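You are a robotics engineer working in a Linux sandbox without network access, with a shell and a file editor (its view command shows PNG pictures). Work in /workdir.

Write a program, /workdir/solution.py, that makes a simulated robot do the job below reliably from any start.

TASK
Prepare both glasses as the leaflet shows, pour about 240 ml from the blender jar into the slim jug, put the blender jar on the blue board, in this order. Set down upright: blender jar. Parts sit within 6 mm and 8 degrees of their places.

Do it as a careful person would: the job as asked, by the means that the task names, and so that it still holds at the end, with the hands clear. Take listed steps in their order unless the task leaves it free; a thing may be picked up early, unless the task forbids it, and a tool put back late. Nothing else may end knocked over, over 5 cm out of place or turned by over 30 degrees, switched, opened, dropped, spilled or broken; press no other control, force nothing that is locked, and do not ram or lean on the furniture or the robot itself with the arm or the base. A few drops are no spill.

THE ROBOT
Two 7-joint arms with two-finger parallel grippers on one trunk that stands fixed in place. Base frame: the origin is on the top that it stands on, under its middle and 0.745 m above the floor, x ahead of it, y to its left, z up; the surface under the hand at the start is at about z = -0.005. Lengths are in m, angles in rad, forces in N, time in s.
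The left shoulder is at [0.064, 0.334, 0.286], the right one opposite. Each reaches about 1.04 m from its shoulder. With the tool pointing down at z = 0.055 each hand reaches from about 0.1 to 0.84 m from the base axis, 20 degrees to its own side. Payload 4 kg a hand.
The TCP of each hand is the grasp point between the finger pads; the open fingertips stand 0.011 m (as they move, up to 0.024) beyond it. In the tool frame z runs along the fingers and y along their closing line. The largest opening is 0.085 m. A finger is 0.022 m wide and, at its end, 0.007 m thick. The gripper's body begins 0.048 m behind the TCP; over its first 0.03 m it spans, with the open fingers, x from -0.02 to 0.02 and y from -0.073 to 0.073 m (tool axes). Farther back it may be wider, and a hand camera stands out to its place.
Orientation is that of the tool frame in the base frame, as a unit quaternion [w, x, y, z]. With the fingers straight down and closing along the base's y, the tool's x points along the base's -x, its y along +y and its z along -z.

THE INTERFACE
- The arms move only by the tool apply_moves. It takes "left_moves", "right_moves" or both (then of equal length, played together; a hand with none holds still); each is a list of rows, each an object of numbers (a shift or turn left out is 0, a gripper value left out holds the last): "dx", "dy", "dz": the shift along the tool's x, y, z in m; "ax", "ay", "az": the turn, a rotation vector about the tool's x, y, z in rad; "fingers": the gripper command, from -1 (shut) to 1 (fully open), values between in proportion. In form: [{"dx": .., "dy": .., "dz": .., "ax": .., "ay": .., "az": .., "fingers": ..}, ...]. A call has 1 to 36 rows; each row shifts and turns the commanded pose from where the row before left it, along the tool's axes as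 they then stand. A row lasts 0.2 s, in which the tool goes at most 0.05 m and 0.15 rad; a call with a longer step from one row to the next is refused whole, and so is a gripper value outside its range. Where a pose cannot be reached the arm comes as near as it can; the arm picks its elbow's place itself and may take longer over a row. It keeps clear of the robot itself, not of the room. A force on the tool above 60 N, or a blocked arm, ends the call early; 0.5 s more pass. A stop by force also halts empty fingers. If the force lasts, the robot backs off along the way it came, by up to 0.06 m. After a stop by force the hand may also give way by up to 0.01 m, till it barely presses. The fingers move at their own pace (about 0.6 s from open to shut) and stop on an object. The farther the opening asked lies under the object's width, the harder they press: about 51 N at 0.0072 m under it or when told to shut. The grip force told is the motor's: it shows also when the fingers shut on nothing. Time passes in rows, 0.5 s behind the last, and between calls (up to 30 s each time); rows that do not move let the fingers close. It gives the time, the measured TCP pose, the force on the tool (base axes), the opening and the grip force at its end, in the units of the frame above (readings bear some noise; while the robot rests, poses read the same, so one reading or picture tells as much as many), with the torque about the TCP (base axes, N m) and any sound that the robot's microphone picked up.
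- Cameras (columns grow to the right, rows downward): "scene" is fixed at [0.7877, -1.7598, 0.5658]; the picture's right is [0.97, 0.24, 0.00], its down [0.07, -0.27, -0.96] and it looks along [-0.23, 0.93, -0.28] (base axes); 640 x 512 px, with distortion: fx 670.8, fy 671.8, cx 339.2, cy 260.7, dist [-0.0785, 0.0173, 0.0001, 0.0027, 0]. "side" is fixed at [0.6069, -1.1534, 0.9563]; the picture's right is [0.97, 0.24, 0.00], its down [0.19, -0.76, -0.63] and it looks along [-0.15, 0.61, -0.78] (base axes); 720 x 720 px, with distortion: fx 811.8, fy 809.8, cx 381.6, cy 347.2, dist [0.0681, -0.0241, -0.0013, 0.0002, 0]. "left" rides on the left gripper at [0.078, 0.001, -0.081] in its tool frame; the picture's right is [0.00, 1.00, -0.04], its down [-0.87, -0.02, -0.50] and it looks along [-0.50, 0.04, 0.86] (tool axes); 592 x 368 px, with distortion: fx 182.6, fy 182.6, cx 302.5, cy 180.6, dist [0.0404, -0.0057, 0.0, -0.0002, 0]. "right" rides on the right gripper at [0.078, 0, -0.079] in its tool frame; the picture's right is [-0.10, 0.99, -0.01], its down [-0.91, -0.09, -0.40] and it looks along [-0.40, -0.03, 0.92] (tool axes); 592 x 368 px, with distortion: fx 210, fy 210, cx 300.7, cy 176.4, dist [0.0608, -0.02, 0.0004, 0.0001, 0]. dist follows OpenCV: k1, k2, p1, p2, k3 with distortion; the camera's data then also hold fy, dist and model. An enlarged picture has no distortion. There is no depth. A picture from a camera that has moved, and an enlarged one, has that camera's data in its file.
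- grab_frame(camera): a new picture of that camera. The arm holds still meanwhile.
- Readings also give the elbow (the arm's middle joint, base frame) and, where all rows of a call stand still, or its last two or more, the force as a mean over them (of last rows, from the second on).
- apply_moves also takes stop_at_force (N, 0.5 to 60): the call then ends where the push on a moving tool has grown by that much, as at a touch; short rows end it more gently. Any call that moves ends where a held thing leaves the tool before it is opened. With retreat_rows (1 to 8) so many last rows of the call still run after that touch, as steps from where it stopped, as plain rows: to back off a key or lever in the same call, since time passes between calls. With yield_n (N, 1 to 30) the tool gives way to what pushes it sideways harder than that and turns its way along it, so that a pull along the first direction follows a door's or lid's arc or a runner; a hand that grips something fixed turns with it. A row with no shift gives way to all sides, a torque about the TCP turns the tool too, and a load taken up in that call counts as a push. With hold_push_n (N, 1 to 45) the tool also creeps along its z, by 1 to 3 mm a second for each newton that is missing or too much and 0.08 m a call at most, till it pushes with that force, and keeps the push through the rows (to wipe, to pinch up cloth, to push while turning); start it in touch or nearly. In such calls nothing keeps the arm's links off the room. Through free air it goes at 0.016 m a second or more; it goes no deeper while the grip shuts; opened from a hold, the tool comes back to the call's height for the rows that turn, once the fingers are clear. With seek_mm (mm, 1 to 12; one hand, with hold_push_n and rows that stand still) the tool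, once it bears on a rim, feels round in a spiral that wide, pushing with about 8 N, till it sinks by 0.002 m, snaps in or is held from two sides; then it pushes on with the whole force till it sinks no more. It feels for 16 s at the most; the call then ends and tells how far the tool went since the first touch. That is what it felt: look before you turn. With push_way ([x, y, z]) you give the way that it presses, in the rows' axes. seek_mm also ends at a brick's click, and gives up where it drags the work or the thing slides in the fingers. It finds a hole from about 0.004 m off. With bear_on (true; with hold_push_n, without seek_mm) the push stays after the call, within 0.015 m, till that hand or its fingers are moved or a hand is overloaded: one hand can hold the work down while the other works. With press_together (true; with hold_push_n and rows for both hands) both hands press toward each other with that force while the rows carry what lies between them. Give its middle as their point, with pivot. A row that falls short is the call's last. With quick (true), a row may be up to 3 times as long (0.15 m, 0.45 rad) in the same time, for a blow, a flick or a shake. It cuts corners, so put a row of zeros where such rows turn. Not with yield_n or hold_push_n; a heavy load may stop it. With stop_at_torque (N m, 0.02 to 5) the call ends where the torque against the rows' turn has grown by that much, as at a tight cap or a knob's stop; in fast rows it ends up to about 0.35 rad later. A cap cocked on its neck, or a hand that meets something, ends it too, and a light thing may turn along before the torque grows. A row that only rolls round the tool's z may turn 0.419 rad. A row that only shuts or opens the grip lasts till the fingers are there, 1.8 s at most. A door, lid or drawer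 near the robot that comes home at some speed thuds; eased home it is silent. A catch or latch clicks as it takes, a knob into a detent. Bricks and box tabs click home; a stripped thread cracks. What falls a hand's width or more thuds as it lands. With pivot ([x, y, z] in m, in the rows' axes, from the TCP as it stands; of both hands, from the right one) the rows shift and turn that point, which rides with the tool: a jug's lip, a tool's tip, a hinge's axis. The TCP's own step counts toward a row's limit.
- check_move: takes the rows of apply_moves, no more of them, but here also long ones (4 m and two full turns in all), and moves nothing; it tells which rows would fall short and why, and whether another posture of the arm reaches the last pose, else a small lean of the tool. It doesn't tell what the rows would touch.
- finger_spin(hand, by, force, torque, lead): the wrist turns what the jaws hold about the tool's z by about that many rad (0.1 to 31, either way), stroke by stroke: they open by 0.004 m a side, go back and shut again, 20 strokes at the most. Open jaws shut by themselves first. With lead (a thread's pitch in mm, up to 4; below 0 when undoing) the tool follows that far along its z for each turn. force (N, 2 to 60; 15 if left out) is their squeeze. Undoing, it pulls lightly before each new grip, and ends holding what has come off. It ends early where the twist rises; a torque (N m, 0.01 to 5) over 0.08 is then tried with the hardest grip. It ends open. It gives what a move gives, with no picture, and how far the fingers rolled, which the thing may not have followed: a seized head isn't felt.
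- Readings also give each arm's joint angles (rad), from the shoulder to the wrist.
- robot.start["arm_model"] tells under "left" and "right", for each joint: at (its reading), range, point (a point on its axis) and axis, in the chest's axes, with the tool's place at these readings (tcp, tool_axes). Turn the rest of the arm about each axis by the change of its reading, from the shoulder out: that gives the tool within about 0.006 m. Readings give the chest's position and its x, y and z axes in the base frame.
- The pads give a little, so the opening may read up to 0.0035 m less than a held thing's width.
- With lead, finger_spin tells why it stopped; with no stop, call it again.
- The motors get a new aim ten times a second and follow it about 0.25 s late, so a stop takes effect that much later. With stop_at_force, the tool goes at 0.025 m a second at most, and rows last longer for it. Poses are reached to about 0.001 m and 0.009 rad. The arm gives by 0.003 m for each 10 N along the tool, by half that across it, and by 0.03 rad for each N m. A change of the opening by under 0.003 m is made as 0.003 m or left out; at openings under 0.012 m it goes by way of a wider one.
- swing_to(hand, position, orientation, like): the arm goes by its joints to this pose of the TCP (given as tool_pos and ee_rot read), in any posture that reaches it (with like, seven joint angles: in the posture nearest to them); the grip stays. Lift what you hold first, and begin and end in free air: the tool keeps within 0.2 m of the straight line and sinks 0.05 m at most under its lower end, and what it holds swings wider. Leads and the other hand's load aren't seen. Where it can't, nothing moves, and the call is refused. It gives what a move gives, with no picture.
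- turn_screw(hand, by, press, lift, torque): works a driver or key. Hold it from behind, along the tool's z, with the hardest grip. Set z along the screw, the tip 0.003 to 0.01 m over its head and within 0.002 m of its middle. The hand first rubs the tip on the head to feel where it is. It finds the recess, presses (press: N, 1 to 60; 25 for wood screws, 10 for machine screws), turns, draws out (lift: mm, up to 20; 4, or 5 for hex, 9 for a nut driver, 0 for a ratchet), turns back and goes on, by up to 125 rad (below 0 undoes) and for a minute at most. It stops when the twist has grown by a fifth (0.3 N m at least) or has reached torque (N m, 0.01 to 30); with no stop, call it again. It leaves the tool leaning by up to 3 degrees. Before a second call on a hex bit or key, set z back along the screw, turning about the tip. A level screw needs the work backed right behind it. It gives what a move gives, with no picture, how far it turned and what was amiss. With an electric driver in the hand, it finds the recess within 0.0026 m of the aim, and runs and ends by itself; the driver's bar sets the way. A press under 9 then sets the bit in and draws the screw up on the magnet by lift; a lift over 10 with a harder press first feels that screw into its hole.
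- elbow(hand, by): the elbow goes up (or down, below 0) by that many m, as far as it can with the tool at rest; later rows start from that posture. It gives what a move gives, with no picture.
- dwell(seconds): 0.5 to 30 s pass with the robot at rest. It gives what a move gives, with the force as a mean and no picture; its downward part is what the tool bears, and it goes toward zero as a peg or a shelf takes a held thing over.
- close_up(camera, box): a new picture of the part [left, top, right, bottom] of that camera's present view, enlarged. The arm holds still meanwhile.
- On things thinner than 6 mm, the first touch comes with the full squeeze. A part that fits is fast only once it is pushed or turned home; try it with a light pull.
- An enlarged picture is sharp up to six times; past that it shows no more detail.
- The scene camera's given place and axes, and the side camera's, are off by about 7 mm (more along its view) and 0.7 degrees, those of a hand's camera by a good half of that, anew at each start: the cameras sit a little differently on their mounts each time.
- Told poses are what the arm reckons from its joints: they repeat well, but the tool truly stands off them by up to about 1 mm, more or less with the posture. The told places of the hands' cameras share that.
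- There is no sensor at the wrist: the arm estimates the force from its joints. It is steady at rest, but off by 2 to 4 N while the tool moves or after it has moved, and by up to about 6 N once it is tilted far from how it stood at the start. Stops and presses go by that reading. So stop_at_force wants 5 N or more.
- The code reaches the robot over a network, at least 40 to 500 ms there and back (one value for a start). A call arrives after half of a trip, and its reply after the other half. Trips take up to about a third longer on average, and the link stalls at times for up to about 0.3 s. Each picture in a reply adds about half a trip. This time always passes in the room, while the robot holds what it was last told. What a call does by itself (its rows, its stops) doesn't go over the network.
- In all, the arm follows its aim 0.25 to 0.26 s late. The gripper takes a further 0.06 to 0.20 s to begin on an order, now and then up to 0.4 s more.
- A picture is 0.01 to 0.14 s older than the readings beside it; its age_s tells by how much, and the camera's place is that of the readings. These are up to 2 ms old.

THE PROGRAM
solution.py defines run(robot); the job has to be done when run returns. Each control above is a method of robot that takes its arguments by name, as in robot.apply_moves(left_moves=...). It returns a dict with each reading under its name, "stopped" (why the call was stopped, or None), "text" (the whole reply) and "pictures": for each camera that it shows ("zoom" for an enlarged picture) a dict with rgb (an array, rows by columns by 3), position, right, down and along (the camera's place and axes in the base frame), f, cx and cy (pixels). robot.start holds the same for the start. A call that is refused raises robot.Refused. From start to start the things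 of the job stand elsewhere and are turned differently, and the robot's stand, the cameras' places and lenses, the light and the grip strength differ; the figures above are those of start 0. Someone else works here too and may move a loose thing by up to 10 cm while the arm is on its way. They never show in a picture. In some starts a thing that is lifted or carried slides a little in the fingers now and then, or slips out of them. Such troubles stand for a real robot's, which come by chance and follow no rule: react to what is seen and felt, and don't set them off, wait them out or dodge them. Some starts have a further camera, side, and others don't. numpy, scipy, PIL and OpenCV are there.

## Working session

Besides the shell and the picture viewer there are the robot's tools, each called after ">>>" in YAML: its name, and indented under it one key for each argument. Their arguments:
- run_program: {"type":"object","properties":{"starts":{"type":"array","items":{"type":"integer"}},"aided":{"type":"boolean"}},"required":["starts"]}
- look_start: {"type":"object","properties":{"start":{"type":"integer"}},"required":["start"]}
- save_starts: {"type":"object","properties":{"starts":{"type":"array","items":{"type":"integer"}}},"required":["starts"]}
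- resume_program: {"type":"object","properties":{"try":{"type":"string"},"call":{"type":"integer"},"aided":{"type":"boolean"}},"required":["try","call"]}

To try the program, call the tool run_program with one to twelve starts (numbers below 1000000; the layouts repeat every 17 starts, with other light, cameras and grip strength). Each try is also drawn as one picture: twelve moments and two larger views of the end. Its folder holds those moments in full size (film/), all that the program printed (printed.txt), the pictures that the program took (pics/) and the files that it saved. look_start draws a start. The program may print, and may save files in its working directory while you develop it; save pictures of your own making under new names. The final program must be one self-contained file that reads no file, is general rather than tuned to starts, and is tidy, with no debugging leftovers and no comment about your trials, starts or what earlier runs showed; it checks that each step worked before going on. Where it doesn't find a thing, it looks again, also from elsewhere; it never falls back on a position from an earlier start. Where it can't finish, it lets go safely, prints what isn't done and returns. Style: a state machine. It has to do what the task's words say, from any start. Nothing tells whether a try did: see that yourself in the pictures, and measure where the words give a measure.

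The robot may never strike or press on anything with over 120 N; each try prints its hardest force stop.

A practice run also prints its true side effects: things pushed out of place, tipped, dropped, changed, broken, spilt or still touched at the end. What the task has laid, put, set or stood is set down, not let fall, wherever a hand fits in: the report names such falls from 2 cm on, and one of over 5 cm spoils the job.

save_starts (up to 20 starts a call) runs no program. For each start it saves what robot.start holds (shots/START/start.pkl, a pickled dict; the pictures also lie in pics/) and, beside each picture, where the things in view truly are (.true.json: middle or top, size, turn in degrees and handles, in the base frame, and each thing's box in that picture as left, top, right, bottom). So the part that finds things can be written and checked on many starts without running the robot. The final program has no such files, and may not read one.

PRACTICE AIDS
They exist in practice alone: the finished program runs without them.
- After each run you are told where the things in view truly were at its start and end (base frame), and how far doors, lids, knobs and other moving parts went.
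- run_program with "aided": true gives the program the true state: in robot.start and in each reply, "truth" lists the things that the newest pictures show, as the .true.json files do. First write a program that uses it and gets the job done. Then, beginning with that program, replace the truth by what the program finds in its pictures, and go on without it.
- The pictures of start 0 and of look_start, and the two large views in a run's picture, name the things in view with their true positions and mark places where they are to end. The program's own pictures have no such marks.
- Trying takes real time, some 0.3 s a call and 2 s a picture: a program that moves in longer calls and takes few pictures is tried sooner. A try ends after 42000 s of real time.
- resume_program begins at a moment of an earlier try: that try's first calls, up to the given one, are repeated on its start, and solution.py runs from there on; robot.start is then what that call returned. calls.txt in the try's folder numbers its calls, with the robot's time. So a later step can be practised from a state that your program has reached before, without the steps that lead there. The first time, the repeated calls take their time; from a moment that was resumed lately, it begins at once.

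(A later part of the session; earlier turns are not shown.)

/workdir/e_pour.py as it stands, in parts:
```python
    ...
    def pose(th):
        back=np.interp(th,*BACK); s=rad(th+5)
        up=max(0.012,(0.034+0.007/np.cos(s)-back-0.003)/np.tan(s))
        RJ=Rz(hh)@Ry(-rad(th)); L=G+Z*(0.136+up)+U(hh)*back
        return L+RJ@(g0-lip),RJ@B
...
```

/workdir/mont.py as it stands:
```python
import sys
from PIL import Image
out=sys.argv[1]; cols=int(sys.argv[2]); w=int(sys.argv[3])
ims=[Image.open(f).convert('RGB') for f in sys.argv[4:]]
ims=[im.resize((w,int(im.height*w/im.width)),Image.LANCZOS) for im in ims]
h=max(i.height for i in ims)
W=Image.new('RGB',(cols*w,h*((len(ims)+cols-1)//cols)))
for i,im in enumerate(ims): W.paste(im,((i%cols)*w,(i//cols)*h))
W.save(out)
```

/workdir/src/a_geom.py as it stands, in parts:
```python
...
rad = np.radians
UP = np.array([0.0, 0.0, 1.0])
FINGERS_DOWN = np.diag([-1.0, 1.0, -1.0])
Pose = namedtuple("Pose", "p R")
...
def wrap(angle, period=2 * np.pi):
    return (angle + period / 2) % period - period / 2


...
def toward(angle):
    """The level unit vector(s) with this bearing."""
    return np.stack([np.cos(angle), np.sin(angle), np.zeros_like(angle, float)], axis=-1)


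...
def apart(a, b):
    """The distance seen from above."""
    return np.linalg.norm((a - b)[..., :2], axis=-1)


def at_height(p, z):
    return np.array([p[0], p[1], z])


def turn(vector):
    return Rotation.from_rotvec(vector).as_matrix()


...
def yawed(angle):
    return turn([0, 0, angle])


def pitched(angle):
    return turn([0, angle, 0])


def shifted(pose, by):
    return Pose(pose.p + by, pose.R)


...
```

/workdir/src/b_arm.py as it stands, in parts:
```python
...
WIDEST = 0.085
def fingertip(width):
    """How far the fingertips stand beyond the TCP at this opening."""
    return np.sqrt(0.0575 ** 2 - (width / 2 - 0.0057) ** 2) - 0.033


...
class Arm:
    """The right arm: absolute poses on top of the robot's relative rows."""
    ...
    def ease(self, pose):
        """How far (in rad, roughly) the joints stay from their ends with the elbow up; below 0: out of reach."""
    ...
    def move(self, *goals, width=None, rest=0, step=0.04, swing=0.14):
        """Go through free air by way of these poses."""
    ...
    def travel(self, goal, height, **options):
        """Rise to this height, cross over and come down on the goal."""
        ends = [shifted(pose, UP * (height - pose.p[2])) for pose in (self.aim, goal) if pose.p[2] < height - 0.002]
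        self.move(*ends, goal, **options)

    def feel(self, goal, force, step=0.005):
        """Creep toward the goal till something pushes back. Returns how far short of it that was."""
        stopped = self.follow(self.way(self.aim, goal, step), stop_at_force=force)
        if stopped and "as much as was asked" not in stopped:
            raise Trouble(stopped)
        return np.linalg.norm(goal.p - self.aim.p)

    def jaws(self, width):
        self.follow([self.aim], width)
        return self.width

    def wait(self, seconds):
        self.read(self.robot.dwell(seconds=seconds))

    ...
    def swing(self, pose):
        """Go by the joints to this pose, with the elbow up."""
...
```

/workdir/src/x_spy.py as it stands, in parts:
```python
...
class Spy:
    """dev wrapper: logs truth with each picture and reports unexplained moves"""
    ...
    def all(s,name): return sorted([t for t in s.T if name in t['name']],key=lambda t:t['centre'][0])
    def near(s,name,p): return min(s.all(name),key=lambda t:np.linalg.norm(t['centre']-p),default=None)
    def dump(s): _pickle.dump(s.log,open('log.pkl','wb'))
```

>>> run_program:
  starts: [0,1,2,3,4,5]
  aided: true

```text
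start 0: the program ran to its end; ended at 22 s after 6 calls; force stops 0; side effects: none; picture: runs/014_start0/film.png
truly, at the start (base frame, m): teak glass stand middle [0.495, -0.567, 0.015], turned -46.0 degrees; steel glass saucer middle [0.329, -0.613, 0.016], turned 149.0 degrees; juice glass middle [0.403, -0.371, 0.046], turned -48.0 degrees; big ice cube middle [0.431, -0.733, 0.026], turned 97.0 degrees; lime wheel middle [0.266, -0.385, 0.043], turned -136.0 degrees; steel glass saucer middle [0.242, -0.499, 0.016], turned 26.0 degrees; juice glass middle [0.576, -0.788, 0.046], turned -6.0 degrees; big ice cube middle [0.502, -0.741, 0.026], turned 24.0 degrees; lime wheel middle [0.312, -0.34, 0.043], turned -136.0 degrees; blender jar middle [0.702, -0.66, 0.064], turned 172.0 degrees; slim jug middle [0.622, -0.522, 0.075], turned 143.0 degrees; blue board middle [0.481, -0.581, 0.001], turned -46.0 degrees; basket middle [0.441, 0.072, 0.01], turned 134.0 degrees; napkin middle [0.29, -0.076, 0.01], its own corners [[0.307, -0.128, -0.004], [0.215, -0.087, 0.018], [0.233, -0.087, 0.009], [0.383, -0.077, -0.004]], 29% lying open; juice leaflet middle [0.642, -0.266, 0.128], turned -38.0 degrees
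truly, at the end (base frame, m): teak glass stand middle [0.495, -0.567, 0.015], turned -46.0 degrees; steel glass saucer middle [0.329, -0.613, 0.016], turned 149.0 degrees; juice glass middle [0.404, -0.371, 0.046], turned -48.0 degrees; big ice cube middle [0.413, -0.369, 0.027], turned -150.0 degrees; lime wheel middle [0.266, -0.385, 0.043], turned -136.0 degrees; steel glass saucer middle [0.242, -0.499, 0.016], turned 26.0 degrees; juice glass middle [0.576, -0.788, 0.046], turned -6.0 degrees; big ice cube middle [0.502, -0.741, 0.026], turned 24.0 degrees; lime wheel middle [0.312, -0.34, 0.043], turned -136.0 degrees; blender jar middle [0.702, -0.66, 0.064], turned 172.0 degrees; slim jug middle [0.622, -0.522, 0.075], turned 143.0 degrees; blue board middle [0.481, -0.581, 0.001], turned -46.0 degrees; small steel cup middle [0.289, -0.363, 0.027], turned -46.0 degrees; juice leaflet middle [0.642, -0.266, 0.128], turned -38.0 degrees; napkin middle [0.29, -0.076, 0.01], its own corners [[0.307, -0.128, -0.004], [0.215, -0.087, 0.018], [0.233, -0.087, 0.009], [0.383, -0.077, -0.004]], 29% lying open; oval ice dish middle [0.467, -0.735, 0.013], turned -5.0 degrees

start 1: the program ran to its end; ended at 44 s after 16 calls; force stops 0; side effects: juice ice1 is still touched; picture: runs/014_start1/film.png
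truly, at the start (base frame, m): teak glass stand middle [0.483, -0.57, 0.01], turned -54.0 degrees; steel glass saucer middle [0.313, -0.577, 0.011], turned 139.0 degrees; juice glass middle [0.387, -0.373, 0.041], turned -11.0 degrees; big ice cube middle [0.445, -0.728, 0.021], turned 89.0 degrees; lime wheel middle [0.248, -0.37, 0.038], turned -138.0 degrees; steel glass saucer middle [0.212, -0.485, 0.011], turned 163.0 degrees; juice glass middle [0.579, -0.767, 0.041], turned 159.0 degrees; big ice cube middle [0.389, -0.723, 0.021], turned -156.0 degrees; lime wheel middle [0.292, -0.331, 0.038], turned -138.0 degrees; blender jar middle [0.685, -0.66, 0.059], turned 82.0 degrees; slim jug middle [0.59, -0.529, 0.07], turned 148.0 degrees; blue board middle [0.452, -0.577, -0.004], turned -48.0 degrees; basket middle [0.443, 0.07, 0.005], turned 131.0 degrees; napkin middle [0.284, -0.069, 0.005], its own corners [[0.299, -0.122, -0.009], [0.209, -0.076, 0.013], [0.227, -0.078, 0.004], [0.377, -0.075, -0.009]], 29% lying open
truly, at the end (base frame, m): teak glass stand middle [0.483, -0.57, 0.01], turned -54.0 degrees; steel glass saucer middle [0.313, -0.577, 0.011], turned 139.0 degrees; juice glass middle [0.387, -0.373, 0.041], turned -11.0 degrees; big ice cube middle [0.568, -0.761, 0.176], turned 130.0 degrees; lime wheel middle [0.248, -0.37, 0.038], turned -138.0 degrees; steel glass saucer middle [0.212, -0.485, 0.011], turned 163.0 degrees; juice glass middle [0.579, -0.767, 0.041], turned 159.0 degrees; big ice cube middle [0.386, -0.38, 0.021], turned -48.0 degrees; lime wheel middle [0.292, -0.331, 0.038], turned -138.0 degrees; blender jar middle [0.685, -0.66, 0.059], turned 82.0 degrees; slim jug middle [0.59, -0.529, 0.07], turned 148.0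 degrees; blue board middle [0.452, -0.577, -0.004], turned -48.0 degrees; oval ice dish middle [0.417, -0.73, 0.008], turned -175.0 degrees; mango sweet middle [0.806, -0.592, 0.034], turned 133.0 degrees; yellow sweet box right front ear middle [0.816, -0.872, -0.008], turned to -0.0 degrees (shut 90.0, open 0.0); mango sweet middle [0.844, -0.643, 0.034], turned 130.0 degrees
truly, parts that move: yellow sweet box right front ear turns from 90 (shut) to 0 (open) degrees: -0 at the start, -0 to -0 on the way, -0 at the end

start 2: the program ran to its end; ended at 47 s after 20 calls; force stops 0; side effects: none; picture: runs/014_start2/film.png
truly, at the start (base frame, m): teak glass stand middle [0.484, -0.552, 0.013], turned -54.0 degrees; steel glass saucer middle [0.332, -0.58, 0.014], turned 10.0 degrees; juice glass middle [0.374, -0.384, 0.044], turned -137.0 degrees; big ice cube middle [0.403, -0.742, 0.024], turned 143.0 degrees; lime wheel middle [0.246, -0.365, 0.038], turned -136.0 degrees; steel glass saucer middle [0.213, -0.488, 0.014], turned -117.0 degrees; juice glass middle [0.57, -0.729, 0.044], turned 63.0 degrees; big ice cube middle [0.416, -0.691, 0.024], turned -22.0 degrees; lime wheel middle [0.291, -0.322, 0.038], turned -136.0 degrees; blender jar middle [0.705, -0.637, 0.062], turned -149.0 degrees; slim jug middle [0.596, -0.493, 0.073], turned 178.0 degrees; blue board middle [0.461, -0.561, -0.001], turned -46.0 degrees; basket middle [0.431, 0.071, 0.008], turned 134.0 degrees; napkin middle [0.28, -0.076, 0.008], its own corners [[0.297, -0.128, -0.006], [0.204, -0.086, 0.016], [0.223, -0.087, 0.007], [0.373, -0.077, -0.006]], 29% lying open
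truly, at the end (base frame, m): teak glass stand middle [0.484, -0.552, 0.013], turned -54.0 degrees; steel glass saucer middle [0.332, -0.58, 0.014], turned 10.0 degrees; juice glass middle [0.374, -0.384, 0.044], turned -137.0 degrees; big ice cube middle [0.375, -0.386, 0.024], turned -40.0 degrees; lime wheel middle [0.246, -0.365, 0.038], turned -136.0 degrees; steel glass saucer middle [0.213, -0.488, 0.014], turned -117.0 degrees; juice glass middle [0.57, -0.729, 0.044], turned 63.0 degrees; big ice cube middle [0.565, -0.726, 0.024], turned -45.0 degrees; lime wheel middle [0.291, -0.322, 0.038], turned -136.0 degrees; blender jar middle [0.705, -0.637, 0.062], turned -149.0 degrees; slim jug middle [0.596, -0.493, 0.073], turned 178.0 degrees; blue board middle [0.461, -0.561, -0.001], turned -46.0 degrees; oval ice dish middle [0.406, -0.714, 0.011], turned 86.0 degrees; mango sweet middle [0.825, -0.573, 0.038], turned 136.0 degrees; mango sweet middle [0.866, -0.622, 0.038], turned 133.0 degrees; yellow sweet box right front ear middle [0.849, -0.852, -0.005], turned to -0.0 degrees (shut 90.0, open 0.0)
truly, parts that move: yellow sweet box right front ear turns from 90 (shut) to 0 (open) degrees: -0 at the start, -0 to -0 on the way, -0 at the end

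start 3: the program ran to its end; ended at 57 s after 20 calls; force stops 0; side effects: none; picture: runs/014_start3/film.png
truly, at the start (base frame, m): teak glass stand middle [0.468, -0.56, 0.012], turned -47.0 degrees; steel glass saucer middle [0.298, -0.598, 0.013], turned -128.0 degrees; juice glass middle [0.376, -0.407, 0.044], turned -34.0 degrees; big ice cube middle [0.381, -0.746, 0.023], turned -157.0 degrees; lime wheel middle [0.245, -0.372, 0.04], turned -137.0 degrees; steel glass saucer middle [0.231, -0.475, 0.013], turned 38.0 degrees; juice glass middle [0.559, -0.75, 0.044], turned -48.0 degrees; big ice cube middle [0.423, -0.712, 0.023], turned -170.0 degrees; lime wheel middle [0.287, -0.333, 0.04], turned -137.0 degrees; blender jar middle [0.676, -0.655, 0.061], turned -174.0 degrees; slim jug middle [0.588, -0.512, 0.072], turned -172.0 degrees; blue board middle [0.454, -0.574, -0.002], turned -47.0 degrees; basket middle [0.412, 0.068, 0.007], turned 133.0 degrees; napkin middle [0.26, -0.079, 0.007], its own corners [[0.277, -0.131, -0.007], [0.185, -0.089, 0.016], [0.203, -0.09, 0.006], [0.353, -0.08, -0.007]], 29% lying open; juice leaflet middle [0.617, -0.267, 0.125], turned -43.0 degrees
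truly, at the end (base frame, m): teak glass stand middle [0.468, -0.56, 0.012], turned -47.0 degrees; steel glass saucer middle [0.298, -0.598, 0.013], turned -128.0 degrees; juice glass middle [0.375, -0.407, 0.044], turned -34.0 degrees; big ice cube middle [0.376, -0.412, 0.023], turned -41.0 degrees; lime wheel middle [0.245, -0.372, 0.04], turned -137.0 degrees; steel glass saucer middle [0.231, -0.475, 0.013], turned 38.0 degrees; juice glass middle [0.559, -0.75, 0.044], turned -48.0 degrees; big ice cube middle [0.555, -0.745, 0.023], turned 141.0 degrees; lime wheel middle [0.287, -0.333, 0.04], turned -137.0 degrees; blender jar middle [0.676, -0.655, 0.061], turned -174.0 degrees; slim jug middle [0.588, -0.512, 0.072], turned -172.0 degrees; blue board middle [0.454, -0.574, -0.002], turned -47.0 degrees; oval ice dish middle [0.412, -0.731, 0.01], turned 19.0 degrees; mango sweet middle [0.803, -0.578, 0.037], turned 135.0 degrees; yellow sweet box right front ear middle [0.826, -0.857, -0.006], turned to -0.0 degrees (shut 90.0, open 0.0); mango sweet middle [0.844, -0.628, 0.037], turned 133.0 degrees
truly, parts that move: yellow sweet box right front ear turns from 90 (shut) to 0 (open) degrees: -0 at the start, -0 to -0 on the way, -0 at the end

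start 4: the program ran to its end; ended at 51 s after 17 calls; force stops 0; side effects: juice ice2 is still touched; picture: runs/014_start4/film.png
truly, at the start (base frame, m): teak glass stand middle [0.469, -0.564, 0.012], turned -42.0 degrees; steel glass saucer middle [0.333, -0.619, 0.013], turned 90.0 degrees; juice glass middle [0.402, -0.364, 0.044], turned -57.0 degrees; big ice cube middle [0.416, -0.686, 0.023], turned 43.0 degrees; lime wheel middle [0.26, -0.383, 0.04], turned -137.0 degrees; steel glass saucer middle [0.229, -0.497, 0.013], turned 139.0 degrees; juice glass middle [0.59, -0.753, 0.044], turned 157.0 degrees; big ice cube middle [0.436, -0.739, 0.023], turned -156.0 degrees; lime wheel middle [0.307, -0.34, 0.04], turned -137.0 degrees; blender jar middle [0.705, -0.664, 0.061], turned 88.0 degrees; slim jug middle [0.617, -0.534, 0.072], turned 136.0 degrees; blue board middle [0.469, -0.585, -0.002], turned -47.0 degrees; basket middle [0.459, 0.036, 0.007], turned 133.0 degrees; small steel cup middle [0.283, -0.361, 0.024], turned -47.0 degrees; napkin middle [0.304, -0.108, 0.007], its own corners [[0.321, -0.161, -0.007], [0.229, -0.118, 0.016], [0.248, -0.119, 0.006], [0.398, -0.111, -0.007]], 29% lying open; oval ice dish middle [0.429, -0.712, 0.01], turned -76.0 degrees
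truly, at the end (base frame, m): teak glass stand middle [0.469, -0.564, 0.012], turned -42.0 degrees; steel glass saucer middle [0.333, -0.619, 0.013], turned 90.0 degrees; juice glass middle [0.402, -0.364, 0.044], turned -57.0 degrees; big ice cube middle [0.405, -0.372, 0.023], turned -51.0 degrees; lime wheel middle [0.26, -0.383, 0.04], turned -137.0 degrees; steel glass saucer middle [0.229, -0.497, 0.013], turned 139.0 degrees; juice glass middle [0.59, -0.753, 0.044], turned 157.0 degrees; big ice cube middle [0.58, -0.751, 0.178], turned 138.0 degrees; lime wheel middle [0.307, -0.34, 0.04], turned -137.0 degrees; blender jar middle [0.705, -0.664, 0.061], turned 88.0 degrees; slim jug middle [0.617, -0.534, 0.072], turned 136.0 degrees; blue board middle [0.469, -0.585, -0.002], turned -47.0 degrees; oval ice dish middle [0.429, -0.712, 0.01], turned -76.0 degrees; mango sweet middle [0.841, -0.615, 0.037], turned 135.0 degrees; mango sweet middle [0.881, -0.666, 0.043], turned 42.0 degrees; yellow sweet box right front ear middle [0.859, -0.895, -0.006], turned to -0.0 degrees (shut 90.0, open 0.0)
truly, parts that move: yellow sweet box right front ear turns from 90 (shut) to 0 (open) degrees: -0 at the start, -0 to -0 on the way, -0 at the end

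start 5: the program ran to its end; ended at 20 s after 6 calls; force stops 0; side effects: none; picture: runs/014_start5/film.png
truly, at the start (base frame, m): teak glass stand middle [0.465, -0.546, 0.014], turned -48.0 degrees; steel glass saucer middle [0.294, -0.595, 0.015], turned -19.0 degrees; juice glass middle [0.381, -0.36, 0.046], turned 39.0 degrees; big ice cube middle [0.39, -0.742, 0.025], turned -125.0 degrees; lime wheel middle [0.245, -0.355, 0.041], turned -138.0 degrees; steel glass saucer middle [0.234, -0.466, 0.015], turned 167.0 degrees; juice glass middle [0.562, -0.763, 0.046], turned -142.0 degrees; big ice cube middle [0.43, -0.692, 0.025], turned -27.0 degrees; lime wheel middle [0.286, -0.317, 0.041], turned -138.0 degrees; blender jar middle [0.681, -0.66, 0.063], turned -118.0 degrees; slim jug middle [0.594, -0.513, 0.074], turned -179.0 degrees; blue board middle [0.451, -0.56, 0.0], turned -48.0 degrees; napkin middle [0.283, -0.071, 0.009], its own corners [[0.299, -0.124, -0.005], [0.208, -0.08, 0.018], [0.227, -0.081, 0.008], [0.376, -0.075, -0.005]], 29% lying open
truly, at the end (base frame, m): teak glass stand middle [0.465, -0.546, 0.014], turned -48.0 degrees; steel glass saucer middle [0.294, -0.595, 0.015], turned -19.0 degrees; juice glass middle [0.381, -0.36, 0.046], turned 39.0 degrees; big ice cube middle [0.373, -0.598, 0.021], turned -75.0 degrees; lime wheel middle [0.245, -0.355, 0.041], turned -138.0 degrees; steel glass saucer middle [0.234, -0.466, 0.015], turned 167.0 degrees; juice glass middle [0.562, -0.763, 0.046], turned -142.0 degrees; big ice cube middle [0.43, -0.692, 0.025], turned -27.0 degrees; lime wheel middle [0.286, -0.317, 0.041], turned -138.0 degrees; blender jar middle [0.681, -0.66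, 0.063], turned -118.0 degrees; slim jug middle [0.594, -0.513, 0.074], turned -179.0 degrees; blue board middle [0.451, -0.56, 0.0], turned -48.0 degrees; oval ice dish middle [0.411, -0.723, 0.012], turned 60.0 degrees; small steel cup middle [0.266, -0.336, 0.026], turned -48.0 degrees; juice leaflet middle [0.669, -0.331, 0.127], turned -46.0 degrees; napkin middle [0.283, -0.071, 0.009], its own corners [[0.299, -0.124, -0.005], [0.208, -0.08, 0.018], [0.227, -0.081, 0.008], [0.376, -0.075, -0.005]], 29% lying open
```

```bash
cd /workdir && for s in 0 1 2 3 4 5; do echo == $s; grep -v -E "^grip|^left.*ice cu|^ *$" runs/014_start$s/printed.txt | sed 's/ice cube/ice/; s/juice glass/GLASS/' | cut -c1-90 ; done
```

```text
== 0
!!MOVED 6 22.2 big ice [0.431, -0.733, 0.026] 98.0 -> [0.413, -0.369, 0.027] -150.0 93 han
!!STOP 6 22.2 stopped in row 35 (right hand): the held thing left the tool; the commanded 
!!SOUND 6 22.2 heard: thud
TROUBLE  stopped in row 35 (right hand): the held thing left the tool; the commanded pose 
== 1
down 7 ice [ -1.4  -0.1 -37. ] yaw 1 tilt 0 w 0.0328 16.1 F [-0.1 -0.6 -0.4]
open0 9 ice [  5.9  -5.5 -23. ] yaw -1 tilt 0 w 0.0348 0.0 F [-0.4 -0.9  0. ]
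left 11 GLASS [  0.   0. -40.] yaw 37 tilt 0 w 0.0256 0.0 F [-0.2 -0.9 -0.5]
TROUBLE  the arm fell short
== 2
down 7 ice [ -0.7   0.7 -37. ] yaw 0 tilt 0 w 0.0328 17.5 F [-1.6  1.2 -1.8]
open0 9 ice [  2.9  -1.4 -23. ] yaw 6 tilt 0 w 0.0341 0.1 F [-1.2  1.1 -0.9]
left 11 GLASS [  0.   0. -40.] yaw -91 tilt 0 w 0.026 0.0 F [-1.1  1.2 -1.8]
down 16 ice [ -2.8  -0.  -34. ] yaw 0 tilt 6 w 0.0328 17.8 F [-0.7  2.1 -0.6]
open1 18 ice [ -2.8  -1.5 -26. ] yaw 1 tilt 0 w 0.0331 0.1 F [-0.7  2.1  0.4]
left 20 GLASS [  0.   0. -40.] yaw 109 tilt 0 w 0.026 0.1 F [-1.4  2.6 -1.3]
DONE
== 3
down 7 ice [ -0.7  -0.7 -37. ] yaw 1 tilt 0 w 0.0327 31.5 F [1.  0.1 1.7]
open0 9 ice [  4.3  -2.8 -23. ] yaw 5 tilt 0 w 0.0321 0.0 F [0.7 0.2 1.1]
left 11 GLASS [ -0.7  -0.7 -39. ] yaw 13 tilt 0 w 0.0261 0.0 F [ 1.3  0.  -0.6]
down 16 ice [ -2.8  -0.1 -35. ] yaw -179 tilt 6 w 0.0327 32.1 F [-0.2  0.5  0.8]
open1 18 ice [  3.5  -0.6 -25. ] yaw 7 tilt 0 w 0.0345 0.0 F [-0.1  0.5  1.7]
left 20 GLASS [  0.   0. -39.] yaw -1 tilt 0 w 0.0264 0.0 F [1.2 0.3 0.2]
DONE
== 4
down 8 ice [ -1.4  -0.  -37. ] yaw 0 tilt 0 w 0.0323 21.0 F [ 0.1  0.1 -0.5]
open0 10 ice [  9.3  -3.2 -23. ] yaw -4 tilt 0 w 0.0344 0.0 F [ 0.   0.1 -0.3]
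left 12 GLASS [  0.   0. -39.] yaw -10 tilt 0 w 0.0265 0.0 F [ 0.3  0.  -0.7]
TROUBLE  the arm fell short
== 5
!!MOVED 6 20.3 big ice [0.39, -0.741, 0.025] -124.0 -> [0.373, -0.598, 0.021] -75.0 180 ha
!!STOP 6 20.3 stopped in row 14 (right hand): the held thing left the tool; the commanded 
!!SOUND 6 20.3 heard: thud
TROUBLE  stopped in row 14 (right hand): the held thing left the tool; the commanded pose 
```

```bash
cd /workdir
cat > src/x_ice.py <<'E'

def run(robot):
    spy=Spy(robot)
    try: work(spy)
    except Trouble as e: print('TROUBLE',spy.tag,e)
    finally: spy.dump(); print(' '*2600)
def work(robot):
    np.set_printoptions(suppress=True,precision=4)
    arm=Arm(robot)
    b=robot.all('blue board')[0]; z0=b['foot_top_z'][1]; by=rad(b['yaw']); B=at_height(b['centre'],z0); H=z0+0.1
    arm.swing(Pose(B+UP*0.3,yawed(by+np.pi)@FINGERS_DOWN)); arm.wait(0.5)
    S=at_height(robot.all('saucer')[1]['centre'],z0+0.019); c=np.array(robot.all('ice cube')[0]['centre'])
    for rep in range(4):
      for tx,ty in ((0,0),(0,4),(0,-4),(0,8),(0,-8),(0,13),(0,-13),(6,0),(-6,0)):
        t=dict(robot.near('ice cube',c)); c=np.array(t['centre'])
        off=UP*(-0.001+fingertip(0.033))
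        k=max((0,1),key=lambda k:arm.ease(Pose(c+off,yawed(rad(t['yaw'])+k*np.pi)@FINGERS_DOWN)))
        g=Pose(c+off,yawed(rad(t['yaw'])+k*np.pi)@FINGERS_DOWN)
        sy=by+np.pi-k*np.pi
        R=yawed(sy)@turn(rad([tx,ty,0]))@yawed(k*np.pi)@FINGERS_DOWN; q=Pose(S+UP*0.028-R[:,2]*off[2],R)
        arm.travel(shifted(g,UP*0.02),H if apart(c,arm.pose.p)>0.03 else 0,width=0.05); arm.move(g,step=0.01,rest=1); arm.jaws(0.025)
        arm.travel(q,H if apart(c,S)>0.03 else q.p[2],rest=2); t=dict(robot.near('ice cube',S))
        arm.jaws(0.0345); arm.wait(0.5); u=robot.near('ice cube',S); c=np.array(u['centre'])
        print('D',tx,ty,((c-t['centre'])@yawed(rad(t['yaw']))*1000).round(1),'yaw',round(wrap(u['yaw']-t['yaw'],360)),u['tilt'])
    print('DONE')
E
cat src/a_geom.py src/b_arm.py src/x_spy.py src/x_ice.py > solution.py
```

```text
(no output)
```

>>> run_program:
  starts: [2]
  aided: true

```text
start 2: the program ran to its end; ended at 287 s after 218 calls; force stops 0; side effects: the hand isn't clear of juice ice1; picture: runs/015_start2/film.png
truly, at the start (base frame, m): teak glass stand middle [0.484, -0.552, 0.013], turned -54.0 degrees; steel glass saucer middle [0.332, -0.58, 0.014], turned 10.0 degrees; juice glass middle [0.374, -0.384, 0.044], turned -137.0 degrees; big ice cube middle [0.403, -0.742, 0.024], turned 143.0 degrees; lime wheel middle [0.246, -0.365, 0.038], turned -136.0 degrees; steel glass saucer middle [0.213, -0.488, 0.014], turned -117.0 degrees; juice glass middle [0.57, -0.729, 0.044], turned 63.0 degrees; big ice cube middle [0.416, -0.691, 0.024], turned -22.0 degrees; lime wheel middle [0.291, -0.322, 0.038], turned -136.0 degrees; blender jar middle [0.705, -0.637, 0.062], turned -149.0 degrees; slim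 jug middle [0.596, -0.493, 0.073], turned 178.0 degrees; blue board middle [0.461, -0.561, -0.001], turned -46.0 degrees; basket middle [0.431, 0.071, 0.008], turned 134.0 degrees; napkin middle [0.28, -0.076, 0.008], its own corners [[0.297, -0.128, -0.006], [0.204, -0.086, 0.016], [0.223, -0.087, 0.007], [0.373, -0.077, -0.006]], 29% lying open
truly, at the end (base frame, m): teak glass stand middle [0.484, -0.552, 0.013], turned -54.0 degrees; steel glass saucer middle [0.332, -0.579, 0.014], turned 10.0 degrees; juice glass middle [0.374, -0.384, 0.044], turned -137.0 degrees; big ice cube middle [0.325, -0.591, 0.024], turned -48.0 degrees; lime wheel middle [0.246, -0.365, 0.038], turned -136.0 degrees; steel glass saucer middle [0.213, -0.488, 0.014], turned -117.0 degrees; juice glass middle [0.57, -0.729, 0.044], turned 63.0 degrees; big ice cube middle [0.415, -0.686, 0.024], turned -22.0 degrees; lime wheel middle [0.291, -0.322, 0.038], turned -136.0 degrees; blender jar middle [0.705, -0.637, 0.062], turned -149.0 degrees; slim jug middle [0.596, -0.493, 0.073], turned 178.0 degrees; blue board middle [0.461, -0.561, -0.001], turned -46.0 degrees; oval ice dish middle [0.406, -0.714, 0.011], turned 86.0 degrees; small steel cup middle [0.269, -0.344, 0.024], turned -46.0 degrees; basket middle [0.431, 0.071, 0.008], turned 134.0 degrees; napkin middle [0.28, -0.076, 0.008], its own corners [[0.297, -0.128, -0.006], [0.204, -0.086, 0.016], [0.223, -0.087, 0.007], [0.373, -0.077, -0.006]], 29% lying open
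```

```bash
cd /workdir && grep -v "^ *$" runs/015_start2/printed.txt | sort -s -k2,3 | cut -c1-150
```

```text
DONE
D -6 0 [  0.   -4.2 -28. ] yaw 1 0
D -6 0 [  5.2 -11.9 -26. ] yaw -17 92
D -6 0 [-11.    0.5 -26. ] yaw -69 95
D -6 0 [  3.1 -12.7 -29. ] yaw -2 0
D 0 -13 [  3.5   3.6 -28. ] yaw 4 0
D 0 -13 [  4.2  -4.2 -26. ] yaw -2 0
D 0 -13 [ 10.9 -16.1 -25. ] yaw 169 95
D 0 -13 [  4.9   0.8 -28. ] yaw 5 0
D 0 -4 [  8.6  -6.9 -29. ] yaw 0 0
D 0 -4 [  4.9   3.5 -28. ] yaw 1 0
D 0 -4 [  1.4  -1.4 -26. ] yaw 3 92
D 0 -4 [  3.6  -4.9 -28. ] yaw -2 0
D 0 -8 [ 19.1   2.5 -28. ] yaw 1 0
D 0 -8 [  0.8  -4.9 -28. ] yaw 0 0
D 0 -8 [ 18.4   1.7 -24. ] yaw 25 109
D 0 -8 [  6.4  -4.8 -29. ] yaw 3 0
D 0 0 [ -1.4  -1.4 -28. ] yaw 1 0
D 0 0 [  4.8   6.4 -28. ] yaw 2 0
D 0 0 [  2.3  -7.7 -26. ] yaw -2 92
D 0 0 [-12.3  -8.8 -29. ] yaw 174 0
D 0 13 [-15.6   4.  -28. ] yaw -3 0
D 0 13 [ -2.8  -0.  -28. ] yaw 0 0
D 0 13 [  5.6   1.5 -28. ] yaw -83 95
D 0 13 [ -7.8   2.  -28. ] yaw 9 0
D 0 4 [ -3.5  -0.7 -28. ] yaw -1 0
D 0 4 [ -3.6   2.1 -28. ] yaw -1 0
D 0 4 [ -6.4  -0.8 -26. ] yaw -1 92
D 0 4 [ -2.8  -1.5 -28. ] yaw -1 0
D 0 8 [ -2.8  -0.  -29. ] yaw -2 0
D 0 8 [ -7.8  -4.9 -28. ] yaw 1 0
D 0 8 [ -6.4   2.  -28. ] yaw -26 180
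D 0 8 [ -4.2  -2.9 -28. ] yaw -1 0
D 6 0 [  2.1   3.5 -28. ] yaw -1 0
D 6 0 [ -2.1  10.6 -28. ] yaw -1 0
D 6 0 [-17.8   3.  -25. ] yaw 33 95
D 6 0 [  3.5   3.6 -28. ] yaw -1 0
```

```bash
cd /workdir && sed -i 's/for rep in range(4)/for rep in range(6)/; s/for tx,ty in (.*):$/for tx,ty in ((0,0),(0,2),(0,-2),(0,4),(0,-4),(1.5,0),(1.5,2),(1.5,4),(-1.5,2)):/; s/off=UP\*(-0.001/off=UP*(0.000/; s/arm.jaws(0.025)/arm.jaws(0.027)/; s/arm.jaws(0.0345)/arm.jaws(0.0385)/' src/x_ice.py && cat src/a_geom.py src/b_arm.py src/x_spy.py src/x_ice.py > solution.py
```

```text
(no output)
```

>>> run_program:
  starts: [2]
  aided: true

```text
start 2: the program ran to its end; ended at 396 s after 326 calls; force stops 0; side effects: the hand isn't clear of juice ice1; picture: runs/016_start2/film.png
truly, at the start (base frame, m): teak glass stand middle [0.484, -0.552, 0.013], turned -54.0 degrees; steel glass saucer middle [0.332, -0.58, 0.014], turned 10.0 degrees; juice glass middle [0.374, -0.384, 0.044], turned -137.0 degrees; big ice cube middle [0.403, -0.742, 0.024], turned 143.0 degrees; lime wheel middle [0.246, -0.365, 0.038], turned -136.0 degrees; steel glass saucer middle [0.213, -0.488, 0.014], turned -117.0 degrees; juice glass middle [0.57, -0.729, 0.044], turned 63.0 degrees; big ice cube middle [0.416, -0.691, 0.024], turned -22.0 degrees; lime wheel middle [0.291, -0.322, 0.038], turned -136.0 degrees; blender jar middle [0.705, -0.637, 0.062], turned -149.0 degrees; slim jug middle [0.596, -0.493, 0.073], turned 178.0 degrees; blue board middle [0.461, -0.561, -0.001], turned -46.0 degrees; basket middle [0.431, 0.071, 0.008], turned 134.0 degrees; napkin middle [0.28, -0.076, 0.008], its own corners [[0.297, -0.128, -0.006], [0.204, -0.086, 0.016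], [0.223, -0.087, 0.007], [0.373, -0.077, -0.006]], 29% lying open
truly, at the end (base frame, m): teak glass stand middle [0.484, -0.552, 0.013], turned -54.0 degrees; steel glass saucer middle [0.332, -0.58, 0.014], turned 10.0 degrees; juice glass middle [0.374, -0.384, 0.044], turned -137.0 degrees; big ice cube middle [0.334, -0.58, 0.024], turned 135.0 degrees; lime wheel middle [0.246, -0.365, 0.038], turned -136.0 degrees; steel glass saucer middle [0.213, -0.488, 0.014], turned -117.0 degrees; juice glass middle [0.57, -0.729, 0.044], turned 63.0 degrees; big ice cube middle [0.415, -0.685, 0.024], turned -22.0 degrees; lime wheel middle [0.291, -0.322, 0.038], turned -136.0 degrees; blender jar middle [0.705, -0.637, 0.062], turned -149.0 degrees; slim jug middle [0.596, -0.493, 0.073], turned 178.0 degrees; blue board middle [0.461, -0.561, -0.001], turned -46.0 degrees; oval ice dish middle [0.406, -0.714, 0.011], turned 86.0 degrees; small steel cup middle [0.269, -0.344, 0.024], turned -46.0 degrees; basket middle [0.431, 0.071, 0.008], turned 134.0 degrees; napkin middle [0.28, -0.076, 0.008], its own corners [[0.297, -0.128, -0.006], [0.204, -0.086, 0.016], [0.223, -0.087, 0.007], [0.373, -0.077, -0.006]], 29% lying open
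```

```bash
cd /workdir && grep -v "^ *$" runs/016_start2/printed.txt | sort -s -k2,3 | cut -c1-150 | awk '{k=$2" "$3; $1=$2=$3=""; a[k]=a[k]" |"$0} END{for(k in a) print k":"a[k]}' | tr -s ' ' | sort
```

```text
 : | 
-1.5 2: | [ 5. -2. -28.] yaw 0 0 | [ 4.9 0.8 -28. ] yaw 1 0 | [ 0. 0. -27.] yaw 0 0 | [ -0.7 0.7 -29. ] yaw 0 0 | [ 1.5 -2.8 -28. ] yaw 1 0 | [ 0. -1.4 -29. ] yaw 0 0
0 -2: | [ 6.4 -0.6 -27. ] yaw 0 0 | [ 6.4 -7.8 -28. ] yaw 3 0 | [ 12. -2.1 -28. ] yaw 0 0 | [ 4.9 4.9 -28. ] yaw 0 0 | [ 12.7 -1.4 -28. ] yaw 1 0 | [ 4.9 0.7 -28. ] yaw -1 0
0 -4: | [ 7.8 0.8 -28. ] yaw 3 0 | [ 7.8 3.5 -28. ] yaw -7 0 | [ 7. 5.8 -28. ] yaw -8 0 | [ 2.8 0. -28. ] yaw 0 0 | [ 4.9 0.7 -28. ] yaw -8 0 | [ 3.5 3.5 -28. ] yaw -5 0
0 0: | [ 3.5 0.7 -28. ] yaw -1 0 | [ 17. 0. -28.] yaw 0 0 | [ 4.9 -2.1 -28. ] yaw 0 0 | [ 0.7 3.5 -28. ] yaw 0 0 | [ 18.4 1.7 -28. ] yaw 4 0 | [ 3.5 -0.7 -28. ] yaw 0 0
0 2: | [ -0. 14.1 -29. ] yaw -1 0 | [ 0. -1.4 -28. ] yaw -1 0 | [ 3.5 -0.7 -29. ] yaw 0 0 | [ -0. 2.8 -28. ] yaw -1 0 | [ 15.6 0. -26. ] yaw 0 0 | [ 6.4 -0.7 -28. ] yaw 0 0
0 4: | [ -2.1 0.7 -27. ] yaw 0 0 | [ -4.9 4.9 -28. ] yaw -1 0 | [ -1.4 2.8 -28. ] yaw -1 0 | [ -2.8 2.8 -28. ] yaw -1 0 | [ -1.4 -2.9 -29. ] yaw 0 0 | [ -4.2 2.8 -28. ] yaw -1 0
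1.5 0: | [ 1.4 1.4 -29. ] yaw 0 0 | [ 0.7 2.1 -28. ] yaw 0 0 | [ -0. 1.4 -29. ] yaw 1 0 | [ 4.2 2.9 -28. ] yaw 0 0 | [ 9.1 3.7 -28. ] yaw 5 0 | [ 4.2 1.5 -28. ] yaw 0 0
1.5 2: | [ 3.5 0.7 -29. ] yaw 0 0 | [ 7.1 1.4 -28. ] yaw 1 0 | [ 2.1 0.7 -29. ] yaw 0 0 | [ 5. -0.6 -28. ] yaw 0 0 | [ 4.2 0. -29. ] yaw -1 0 | [ 3.5 2.2 -29. ] yaw 1 0
1.5 4: | [ -4.3 2.8 -28. ] yaw 0 0 | [ 7. 1.5 -29. ] yaw 1 0 | [ -1.5 5.6 -28. ] yaw -1 0 | [ 0.7 0.7 -29. ] yaw 3 0 | [ -0.7 2.1 -28. ] yaw -1 0 | [ -3.5 2.1 -28. ] yaw -2 0
```

```bash
cd /workdir && cat > src/x_ice.py <<'E'

def run(robot):
    spy=Spy(robot)
    try: work(spy)
    except Trouble as e: print('TROUBLE',spy.tag,e)
    finally: spy.dump(); print(' '*2600)
def work(robot):
    np.set_printoptions(suppress=True,precision=4)
    arm=Arm(robot)
    b=robot.all('blue board')[0]; z0=b['foot_top_z'][1]; by=rad(b['yaw']); B=at_height(b['centre'],z0); H=z0+0.2
    def rel(tag,name,ref,yaw=0):
        t=robot.near(name,ref); print(tag,robot.n,name,((np.array(t['centre'])-ref)@yawed(yaw)*1000).round(1),'yaw',round(wrap(t['yaw']-np.degrees(yaw),360)),'tilt',t['tilt'],'w',arm.width,arm.squeeze,'F',arm.force)
    R=yawed(by+np.pi)@FINGERS_DOWN
    arm.swing(Pose(B+UP*0.3,R)); arm.wait(0.5)
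    for w,dx,dy in ((0.02,0,0),(0.013,0,0),(0.006,0,0),(0,0,0),(0,0.004,0),(0,0.008,0),(0,0.012,0),(0,0,0.003),(0,0,0.006)):
        rim=at_height(robot.all('juice glass')[0]['centre'],z0+0.079); o=yawed(by)@[dx,dy,0]
        q=Pose(rim+o+UP*fingertip(w),R)
        arm.travel(shifted(q,UP*0.01),0,width=w,rest=3); arm.move(shifted(q,-UP*0.025)); s=arm.feel(shifted(q,-UP*0.068),6,0.002)
        print('depth',w,dx,dy,round((q.p[2]-arm.pose.p[2])*1000,1),arm.force); rel('','juice glass',rim,by)
        if dx==0 and dy==0 and w==0: robot.grab_frame(camera='right')
        arm.move(shifted(q,UP*0.01),step=0.015)
    t=robot.all('ice cube')[0]
    c=np.array(t['centre']); rim=at_height(robot.all('juice glass')[0]['centre'],z0+0.079); sy=by
    off=UP*(0.00+fingertip(0.033))
    g=max([Pose(c+off,yawed(rad(t['yaw'])+k*np.pi)@FINGERS_DOWN) for k in (0,1)],key=arm.ease)
    q=Pose(rim+UP*(fingertip(0.033)-0.029),R)
    arm.travel(shifted(g,UP*0.03),H,width=0.046); arm.feel(g,10); arm.jaws(0.027)
    arm.travel(shifted(q,UP*0.065),H,rest=2); arm.feel(q,6)
    arm.jaws(0.038); arm.jaws(0.026); arm.move(shifted(arm.aim,UP*0.06),step=0.015); rel('left','ice cube',rim,sy); rel('left','juice glass',rim,sy)
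    arm.jaws(WIDEST); g=Pose(at_height(rim,z0+0.06),R); arm.feel(g,10); arm.jaws(0.064); arm.move(shifted(g,UP*0.05),rest=2); robot.grab_frame(camera='right')
    s=-np.sign((np.array(robot.near('ice cube',rim)['centre'])-rim)@toward(by))
    for a in (2,4,6,8,10,12,15,18,21,25,30,35):
        T=yawed(by)@pitched(rad(a*s)); arm.move(Pose(arm.aim.p,T@yawed(-by)@R),swing=0.02,rest=2)
        for k in range(2):
            d=np.array(robot.near('ice cube',rim)['centre'])-robot.near('juice glass',rim)['centre']; print('tilt',a*s,robot.t,(d@T*1000).round(1))
            if k==0: arm.wait(3)
    arm.move(shifted(g,UP*0.05)); arm.feel(g,6); arm.jaws(WIDEST)
    print('DONE')
E
cat src/a_geom.py src/b_arm.py src/x_spy.py src/x_ice.py > solution.py; ls runs/002_start0/pics | head -40; cat leaf0.py | head -30
```

```text
000_left.json
000_left.png
000_right.json
000_right.png
000_scene.json
000_scene.png
000_side.json
000_side.png
001_zoom.json
001_zoom.png
002_zoom.json
002_zoom.png
003_zoom.json
003_zoom.png
004_zoom.json
004_zoom.png
005_zoom.json
005_zoom.png
006_zoom.json
006_zoom.png
007_zoom.json
007_zoom.png
008_zoom.json
008_zoom.png
010_right.json
010_right.png
import cv2,numpy as np
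im=cv2.imread('runs/002_start0/pics/002_zoom.png')
g=cv2.cvtColor(im,cv2.COLOR_BGR2GRAY)
m=(g<110).astype(np.uint8); m=cv2.morphologyEx(m,cv2.MORPH_OPEN,np.ones((3,3)))
cs,_=cv2.findContours(m,cv2.RETR_EXTERNAL,cv2.CHAIN_APPROX_NONE)
c=max(cs,key=cv2.contourArea)[:,0].astype(float)
q=np.array([[196,164],[597,491],[454,701],[70,370]],float)
L=[]
for i in range(4):
    a,b=q[i],q[(i+1)%4]; d=(b-a)/np.linalg.norm(b-a); n=np.array([-d[1],d[0]])
    t=(c-a)@d; s=(abs((c-a)@n)<4)&(t>10)&(t<np.linalg.norm(b-a)-10)
    vx,vy,x,y=cv2.fitLine(c[s].astype(np.float32),cv2.DIST_HUBER,0,.01,.01).ravel()
    x,y=np.array([x,y])-0.5*n
    L.append(np.cross([x,y,1],[x+vx,y+vy,1]))
Q=np.array([np.cross(L[i-1],L[i]) for i in range(4)]);Q=Q[:,:2]/Q[:,2:]
print(Q)
k=5
H=cv2.getPerspectiveTransform(Q.astype(np.float32),np.float32([[0,0],[250*k,0],[250*k,125*k],[0,125*k]]))
w=cv2.warpPerspective(im,H,(250*k,125*k),flags=cv2.INTER_CUBIC)
cv2.imwrite('tmp/m.png',w)
f=w.astype(float); gm=((f[...,1]-f[...,0])>50)&(f[...,1]>f[...,2])
n,lab=cv2.connectedComponents(gm.astype(np.uint8))
for i in range(1,n):
    ys,xs=np.nonzero(lab==i)
    if len(xs)<500: continue
    r=cv2.minAreaRect(np.c_[xs/k-125,62.5-ys/k].astype(np.float32)); print(r)
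```

>>> run_program:
  starts: [2]
  aided: true

```text
start 2: the program ran to its end; ended at 159 s after 79 calls; force stops 0; side effects: the hand isn't clear of juice glass1; picture: runs/017_start2/film.png
truly, at the start (base frame, m): teak glass stand middle [0.484, -0.552, 0.013], turned -54.0 degrees; steel glass saucer middle [0.332, -0.58, 0.014], turned 10.0 degrees; juice glass middle [0.374, -0.384, 0.044], turned -137.0 degrees; big ice cube middle [0.403, -0.742, 0.024], turned 143.0 degrees; lime wheel middle [0.246, -0.365, 0.038], turned -136.0 degrees; steel glass saucer middle [0.213, -0.488, 0.014], turned -117.0 degrees; juice glass middle [0.57, -0.729, 0.044], turned 63.0 degrees; big ice cube middle [0.416, -0.691, 0.024], turned -22.0 degrees; lime wheel middle [0.291, -0.322, 0.038], turned -136.0 degrees; blender jar middle [0.705, -0.637, 0.062], turned -149.0 degrees; slim jug middle [0.596, -0.493, 0.073], turned 178.0 degrees; blue board middle [0.461, -0.561, -0.001], turned -46.0 degrees; basket middle [0.431, 0.071, 0.008], turned 134.0 degrees; napkin middle [0.28, -0.076, 0.008], its own corners [[0.297, -0.128, -0.006], [0.204, -0.086, 0.016], [0.223, -0.087, 0.007], [0.373, -0.077, -0.006]], 29% lying open
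truly, at the end (base frame, m): teak glass stand middle [0.484, -0.552, 0.013], turned -54.0 degrees; steel glass saucer middle [0.332, -0.58, 0.014], turned 10.0 degrees; juice glass middle [0.377, -0.384, 0.044], turned -138.0 degrees; big ice cube middle [0.386, -0.392, 0.024], turned 138.0 degrees; lime wheel middle [0.246, -0.365, 0.038], turned -136.0 degrees; steel glass saucer middle [0.213, -0.488, 0.014], turned -117.0 degrees; juice glass middle [0.57, -0.729, 0.044], turned 63.0 degrees; big ice cube middle [0.416, -0.691, 0.024], turned -22.0 degrees; lime wheel middle [0.291, -0.322, 0.038], turned -136.0 degrees; blender jar middle [0.705, -0.637, 0.062], turned -149.0 degrees; slim jug middle [0.596, -0.493, 0.073], turned 178.0 degrees; blue board middle [0.461, -0.561, -0.001], turned -46.0 degrees; small steel cup middle [0.269, -0.344, 0.024], turned -46.0 degrees; juice leaflet middle [0.685, -0.309, 0.126], turned -37.0 degrees; napkin middle [0.28, -0.076, 0.008], its own corners [[0.297, -0.128, -0.006], [0.204, -0.086, 0.016], [0.223, -0.087, 0.007], [0.373, -0.077, -0.006]], 29% lying open; oval ice dish middle [0.406, -0.714, 0.011], turned 86.0 degrees
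```

```bash
cd /workdir && grep -v "^ *$" runs/017_start2/printed.txt | cut -c1-110; ls tmp | head -50
```

```text
depth 0.02 0 0 42.6 [-1.1  2.2  0.5]
 5 juice glass [  0.   0. -40.] yaw -91 tilt 0 w 0.0196 0.1 F [-1.1  2.2  0.5]
depth 0.013 0 0 44.4 [-0.6  1.9 -0.2]
 9 juice glass [  0.   0. -40.] yaw -91 tilt 0 w 0.0123 0.0 F [-0.6  1.9 -0.2]
depth 0.006 0 0 45.3 [-0.1  0.8  0.6]
 13 juice glass [  0.   0. -40.] yaw -91 tilt 0 w 0.0052 0.0 F [-0.1  0.8  0.6]
depth 0 0 0 48.8 [0.1 1.  0.9]
 17 juice glass [  0.7  -0.7 -40. ] yaw -91 tilt 0 w 0.0 15.5 F [0.1 1.  0.9]
depth 0 0.004 0 45.8 [-1.3  1.7  0.3]
 22 juice glass [  0.7   0.7 -40. ] yaw -91 tilt 0 w 0.0 19.7 F [-1.3  1.7  0.3]
depth 0 0.008 0 45.3 [-0.2  2.5 -0.6]
 26 juice glass [  0.   0. -40.] yaw -91 tilt 0 w 0.0 20.1 F [-0.2  2.5 -0.6]
depth 0 0.012 0 45.3 [-1.6  3.5  0.2]
 30 juice glass [  0.   0. -40.] yaw -91 tilt 0 w 0.0 20.4 F [-1.6  3.5  0.2]
depth 0 0 0.003 49.1 [-2.   2.2 -0.9]
 34 juice glass [ -0.    2.8 -40. ] yaw -91 tilt 0 w 0.0 15.9 F [-2.   2.2 -0.9]
depth 0 0 0.006 45.3 [-2.2  1.2 -1.9]
 38 juice glass [  0.   0. -40.] yaw -91 tilt 0 w 0.0 19.9 F [-2.2  1.2 -1.9]
left 47 ice cube [ -9.9  -0.2 -60. ] yaw -179 tilt 0 w 0.026 0.0 F [-0.9  0.8 -1.4]
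left 47 juice glass [  0.   0. -40.] yaw -91 tilt 0 w 0.026 0.0 F [-0.9  0.8 -1.4]
tilt 2.0 94.3 [ -9.2   1.2 -20.3]
tilt 2.0 97.8 [ -9.2   1.2 -20.3]
tilt 4.0 99.2 [ 13.5  -0.5 -20.1]
tilt 4.0 102.8 [ 13.5  -0.5 -20.1]
tilt 6.0 104.1 [ 12.9  -0.5 -20.8]
tilt 6.0 107.7 [ 12.9  -0.5 -20.8]
tilt 8.0 109.0 [ 12.2  -0.5 -20.5]
tilt 8.0 112.6 [ 12.2  -0.5 -20.5]
tilt 10.0 114.0 [ 12.9  -0.5 -20.1]
tilt 10.0 117.5 [ 12.9  -0.5 -20.1]
tilt 12.0 118.9 [ 12.2  -0.6 -19.9]
tilt 12.0 122.4 [ 12.2  -0.6 -19.9]
tilt 15.0 124.0 [ 12.1  -0.6 -20.6]
tilt 15.0 127.5 [ 11.9  -0.6 -19.6]
tilt 18.0 129.1 [ 12.5   0.1 -20.1]
tilt 18.0 132.7 [ 13.1   0.8 -19.9]
tilt 21.0 134.2 [ 13.2   0.8 -20.6]
tilt 21.0 137.8 [ 13.2   0.8 -20.6]
tilt 25.0 139.5 [ 12.1   0.7 -20.9]
tilt 25.0 143.1 [ 12.1   0.7 -20.9]
tilt 30.0 145.0 [ 12.6   0.7 -20.4]
tilt 30.0 148.6 [ 12.6   0.7 -20.4]
tilt 35.0 150.6 [ 12.6   1.4 -20.5]
tilt 35.0 154.1 [ 12.6   1.4 -20.5]
DONE
a.png
m.png
m1.png
m2.png
```

```bash
cd /workdir
ls runs/017_start2/pics/*.png; python3 mont.py tmp/a.png 2 700 $(ls runs/017_start2/pics/*right.png | tail -1) tmp/m.png runs/002_start0/pics/001_zoom.png runs/002_start0/pics/002_zoom.png
```

```text
runs/017_start2/pics/000_left.png
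runs/017_start2/pics/000_right.png
runs/017_start2/pics/000_scene.png
runs/017_start2/pics/000_side.png
runs/017_start2/pics/023_right.png
runs/017_start2/pics/066_right.png
```

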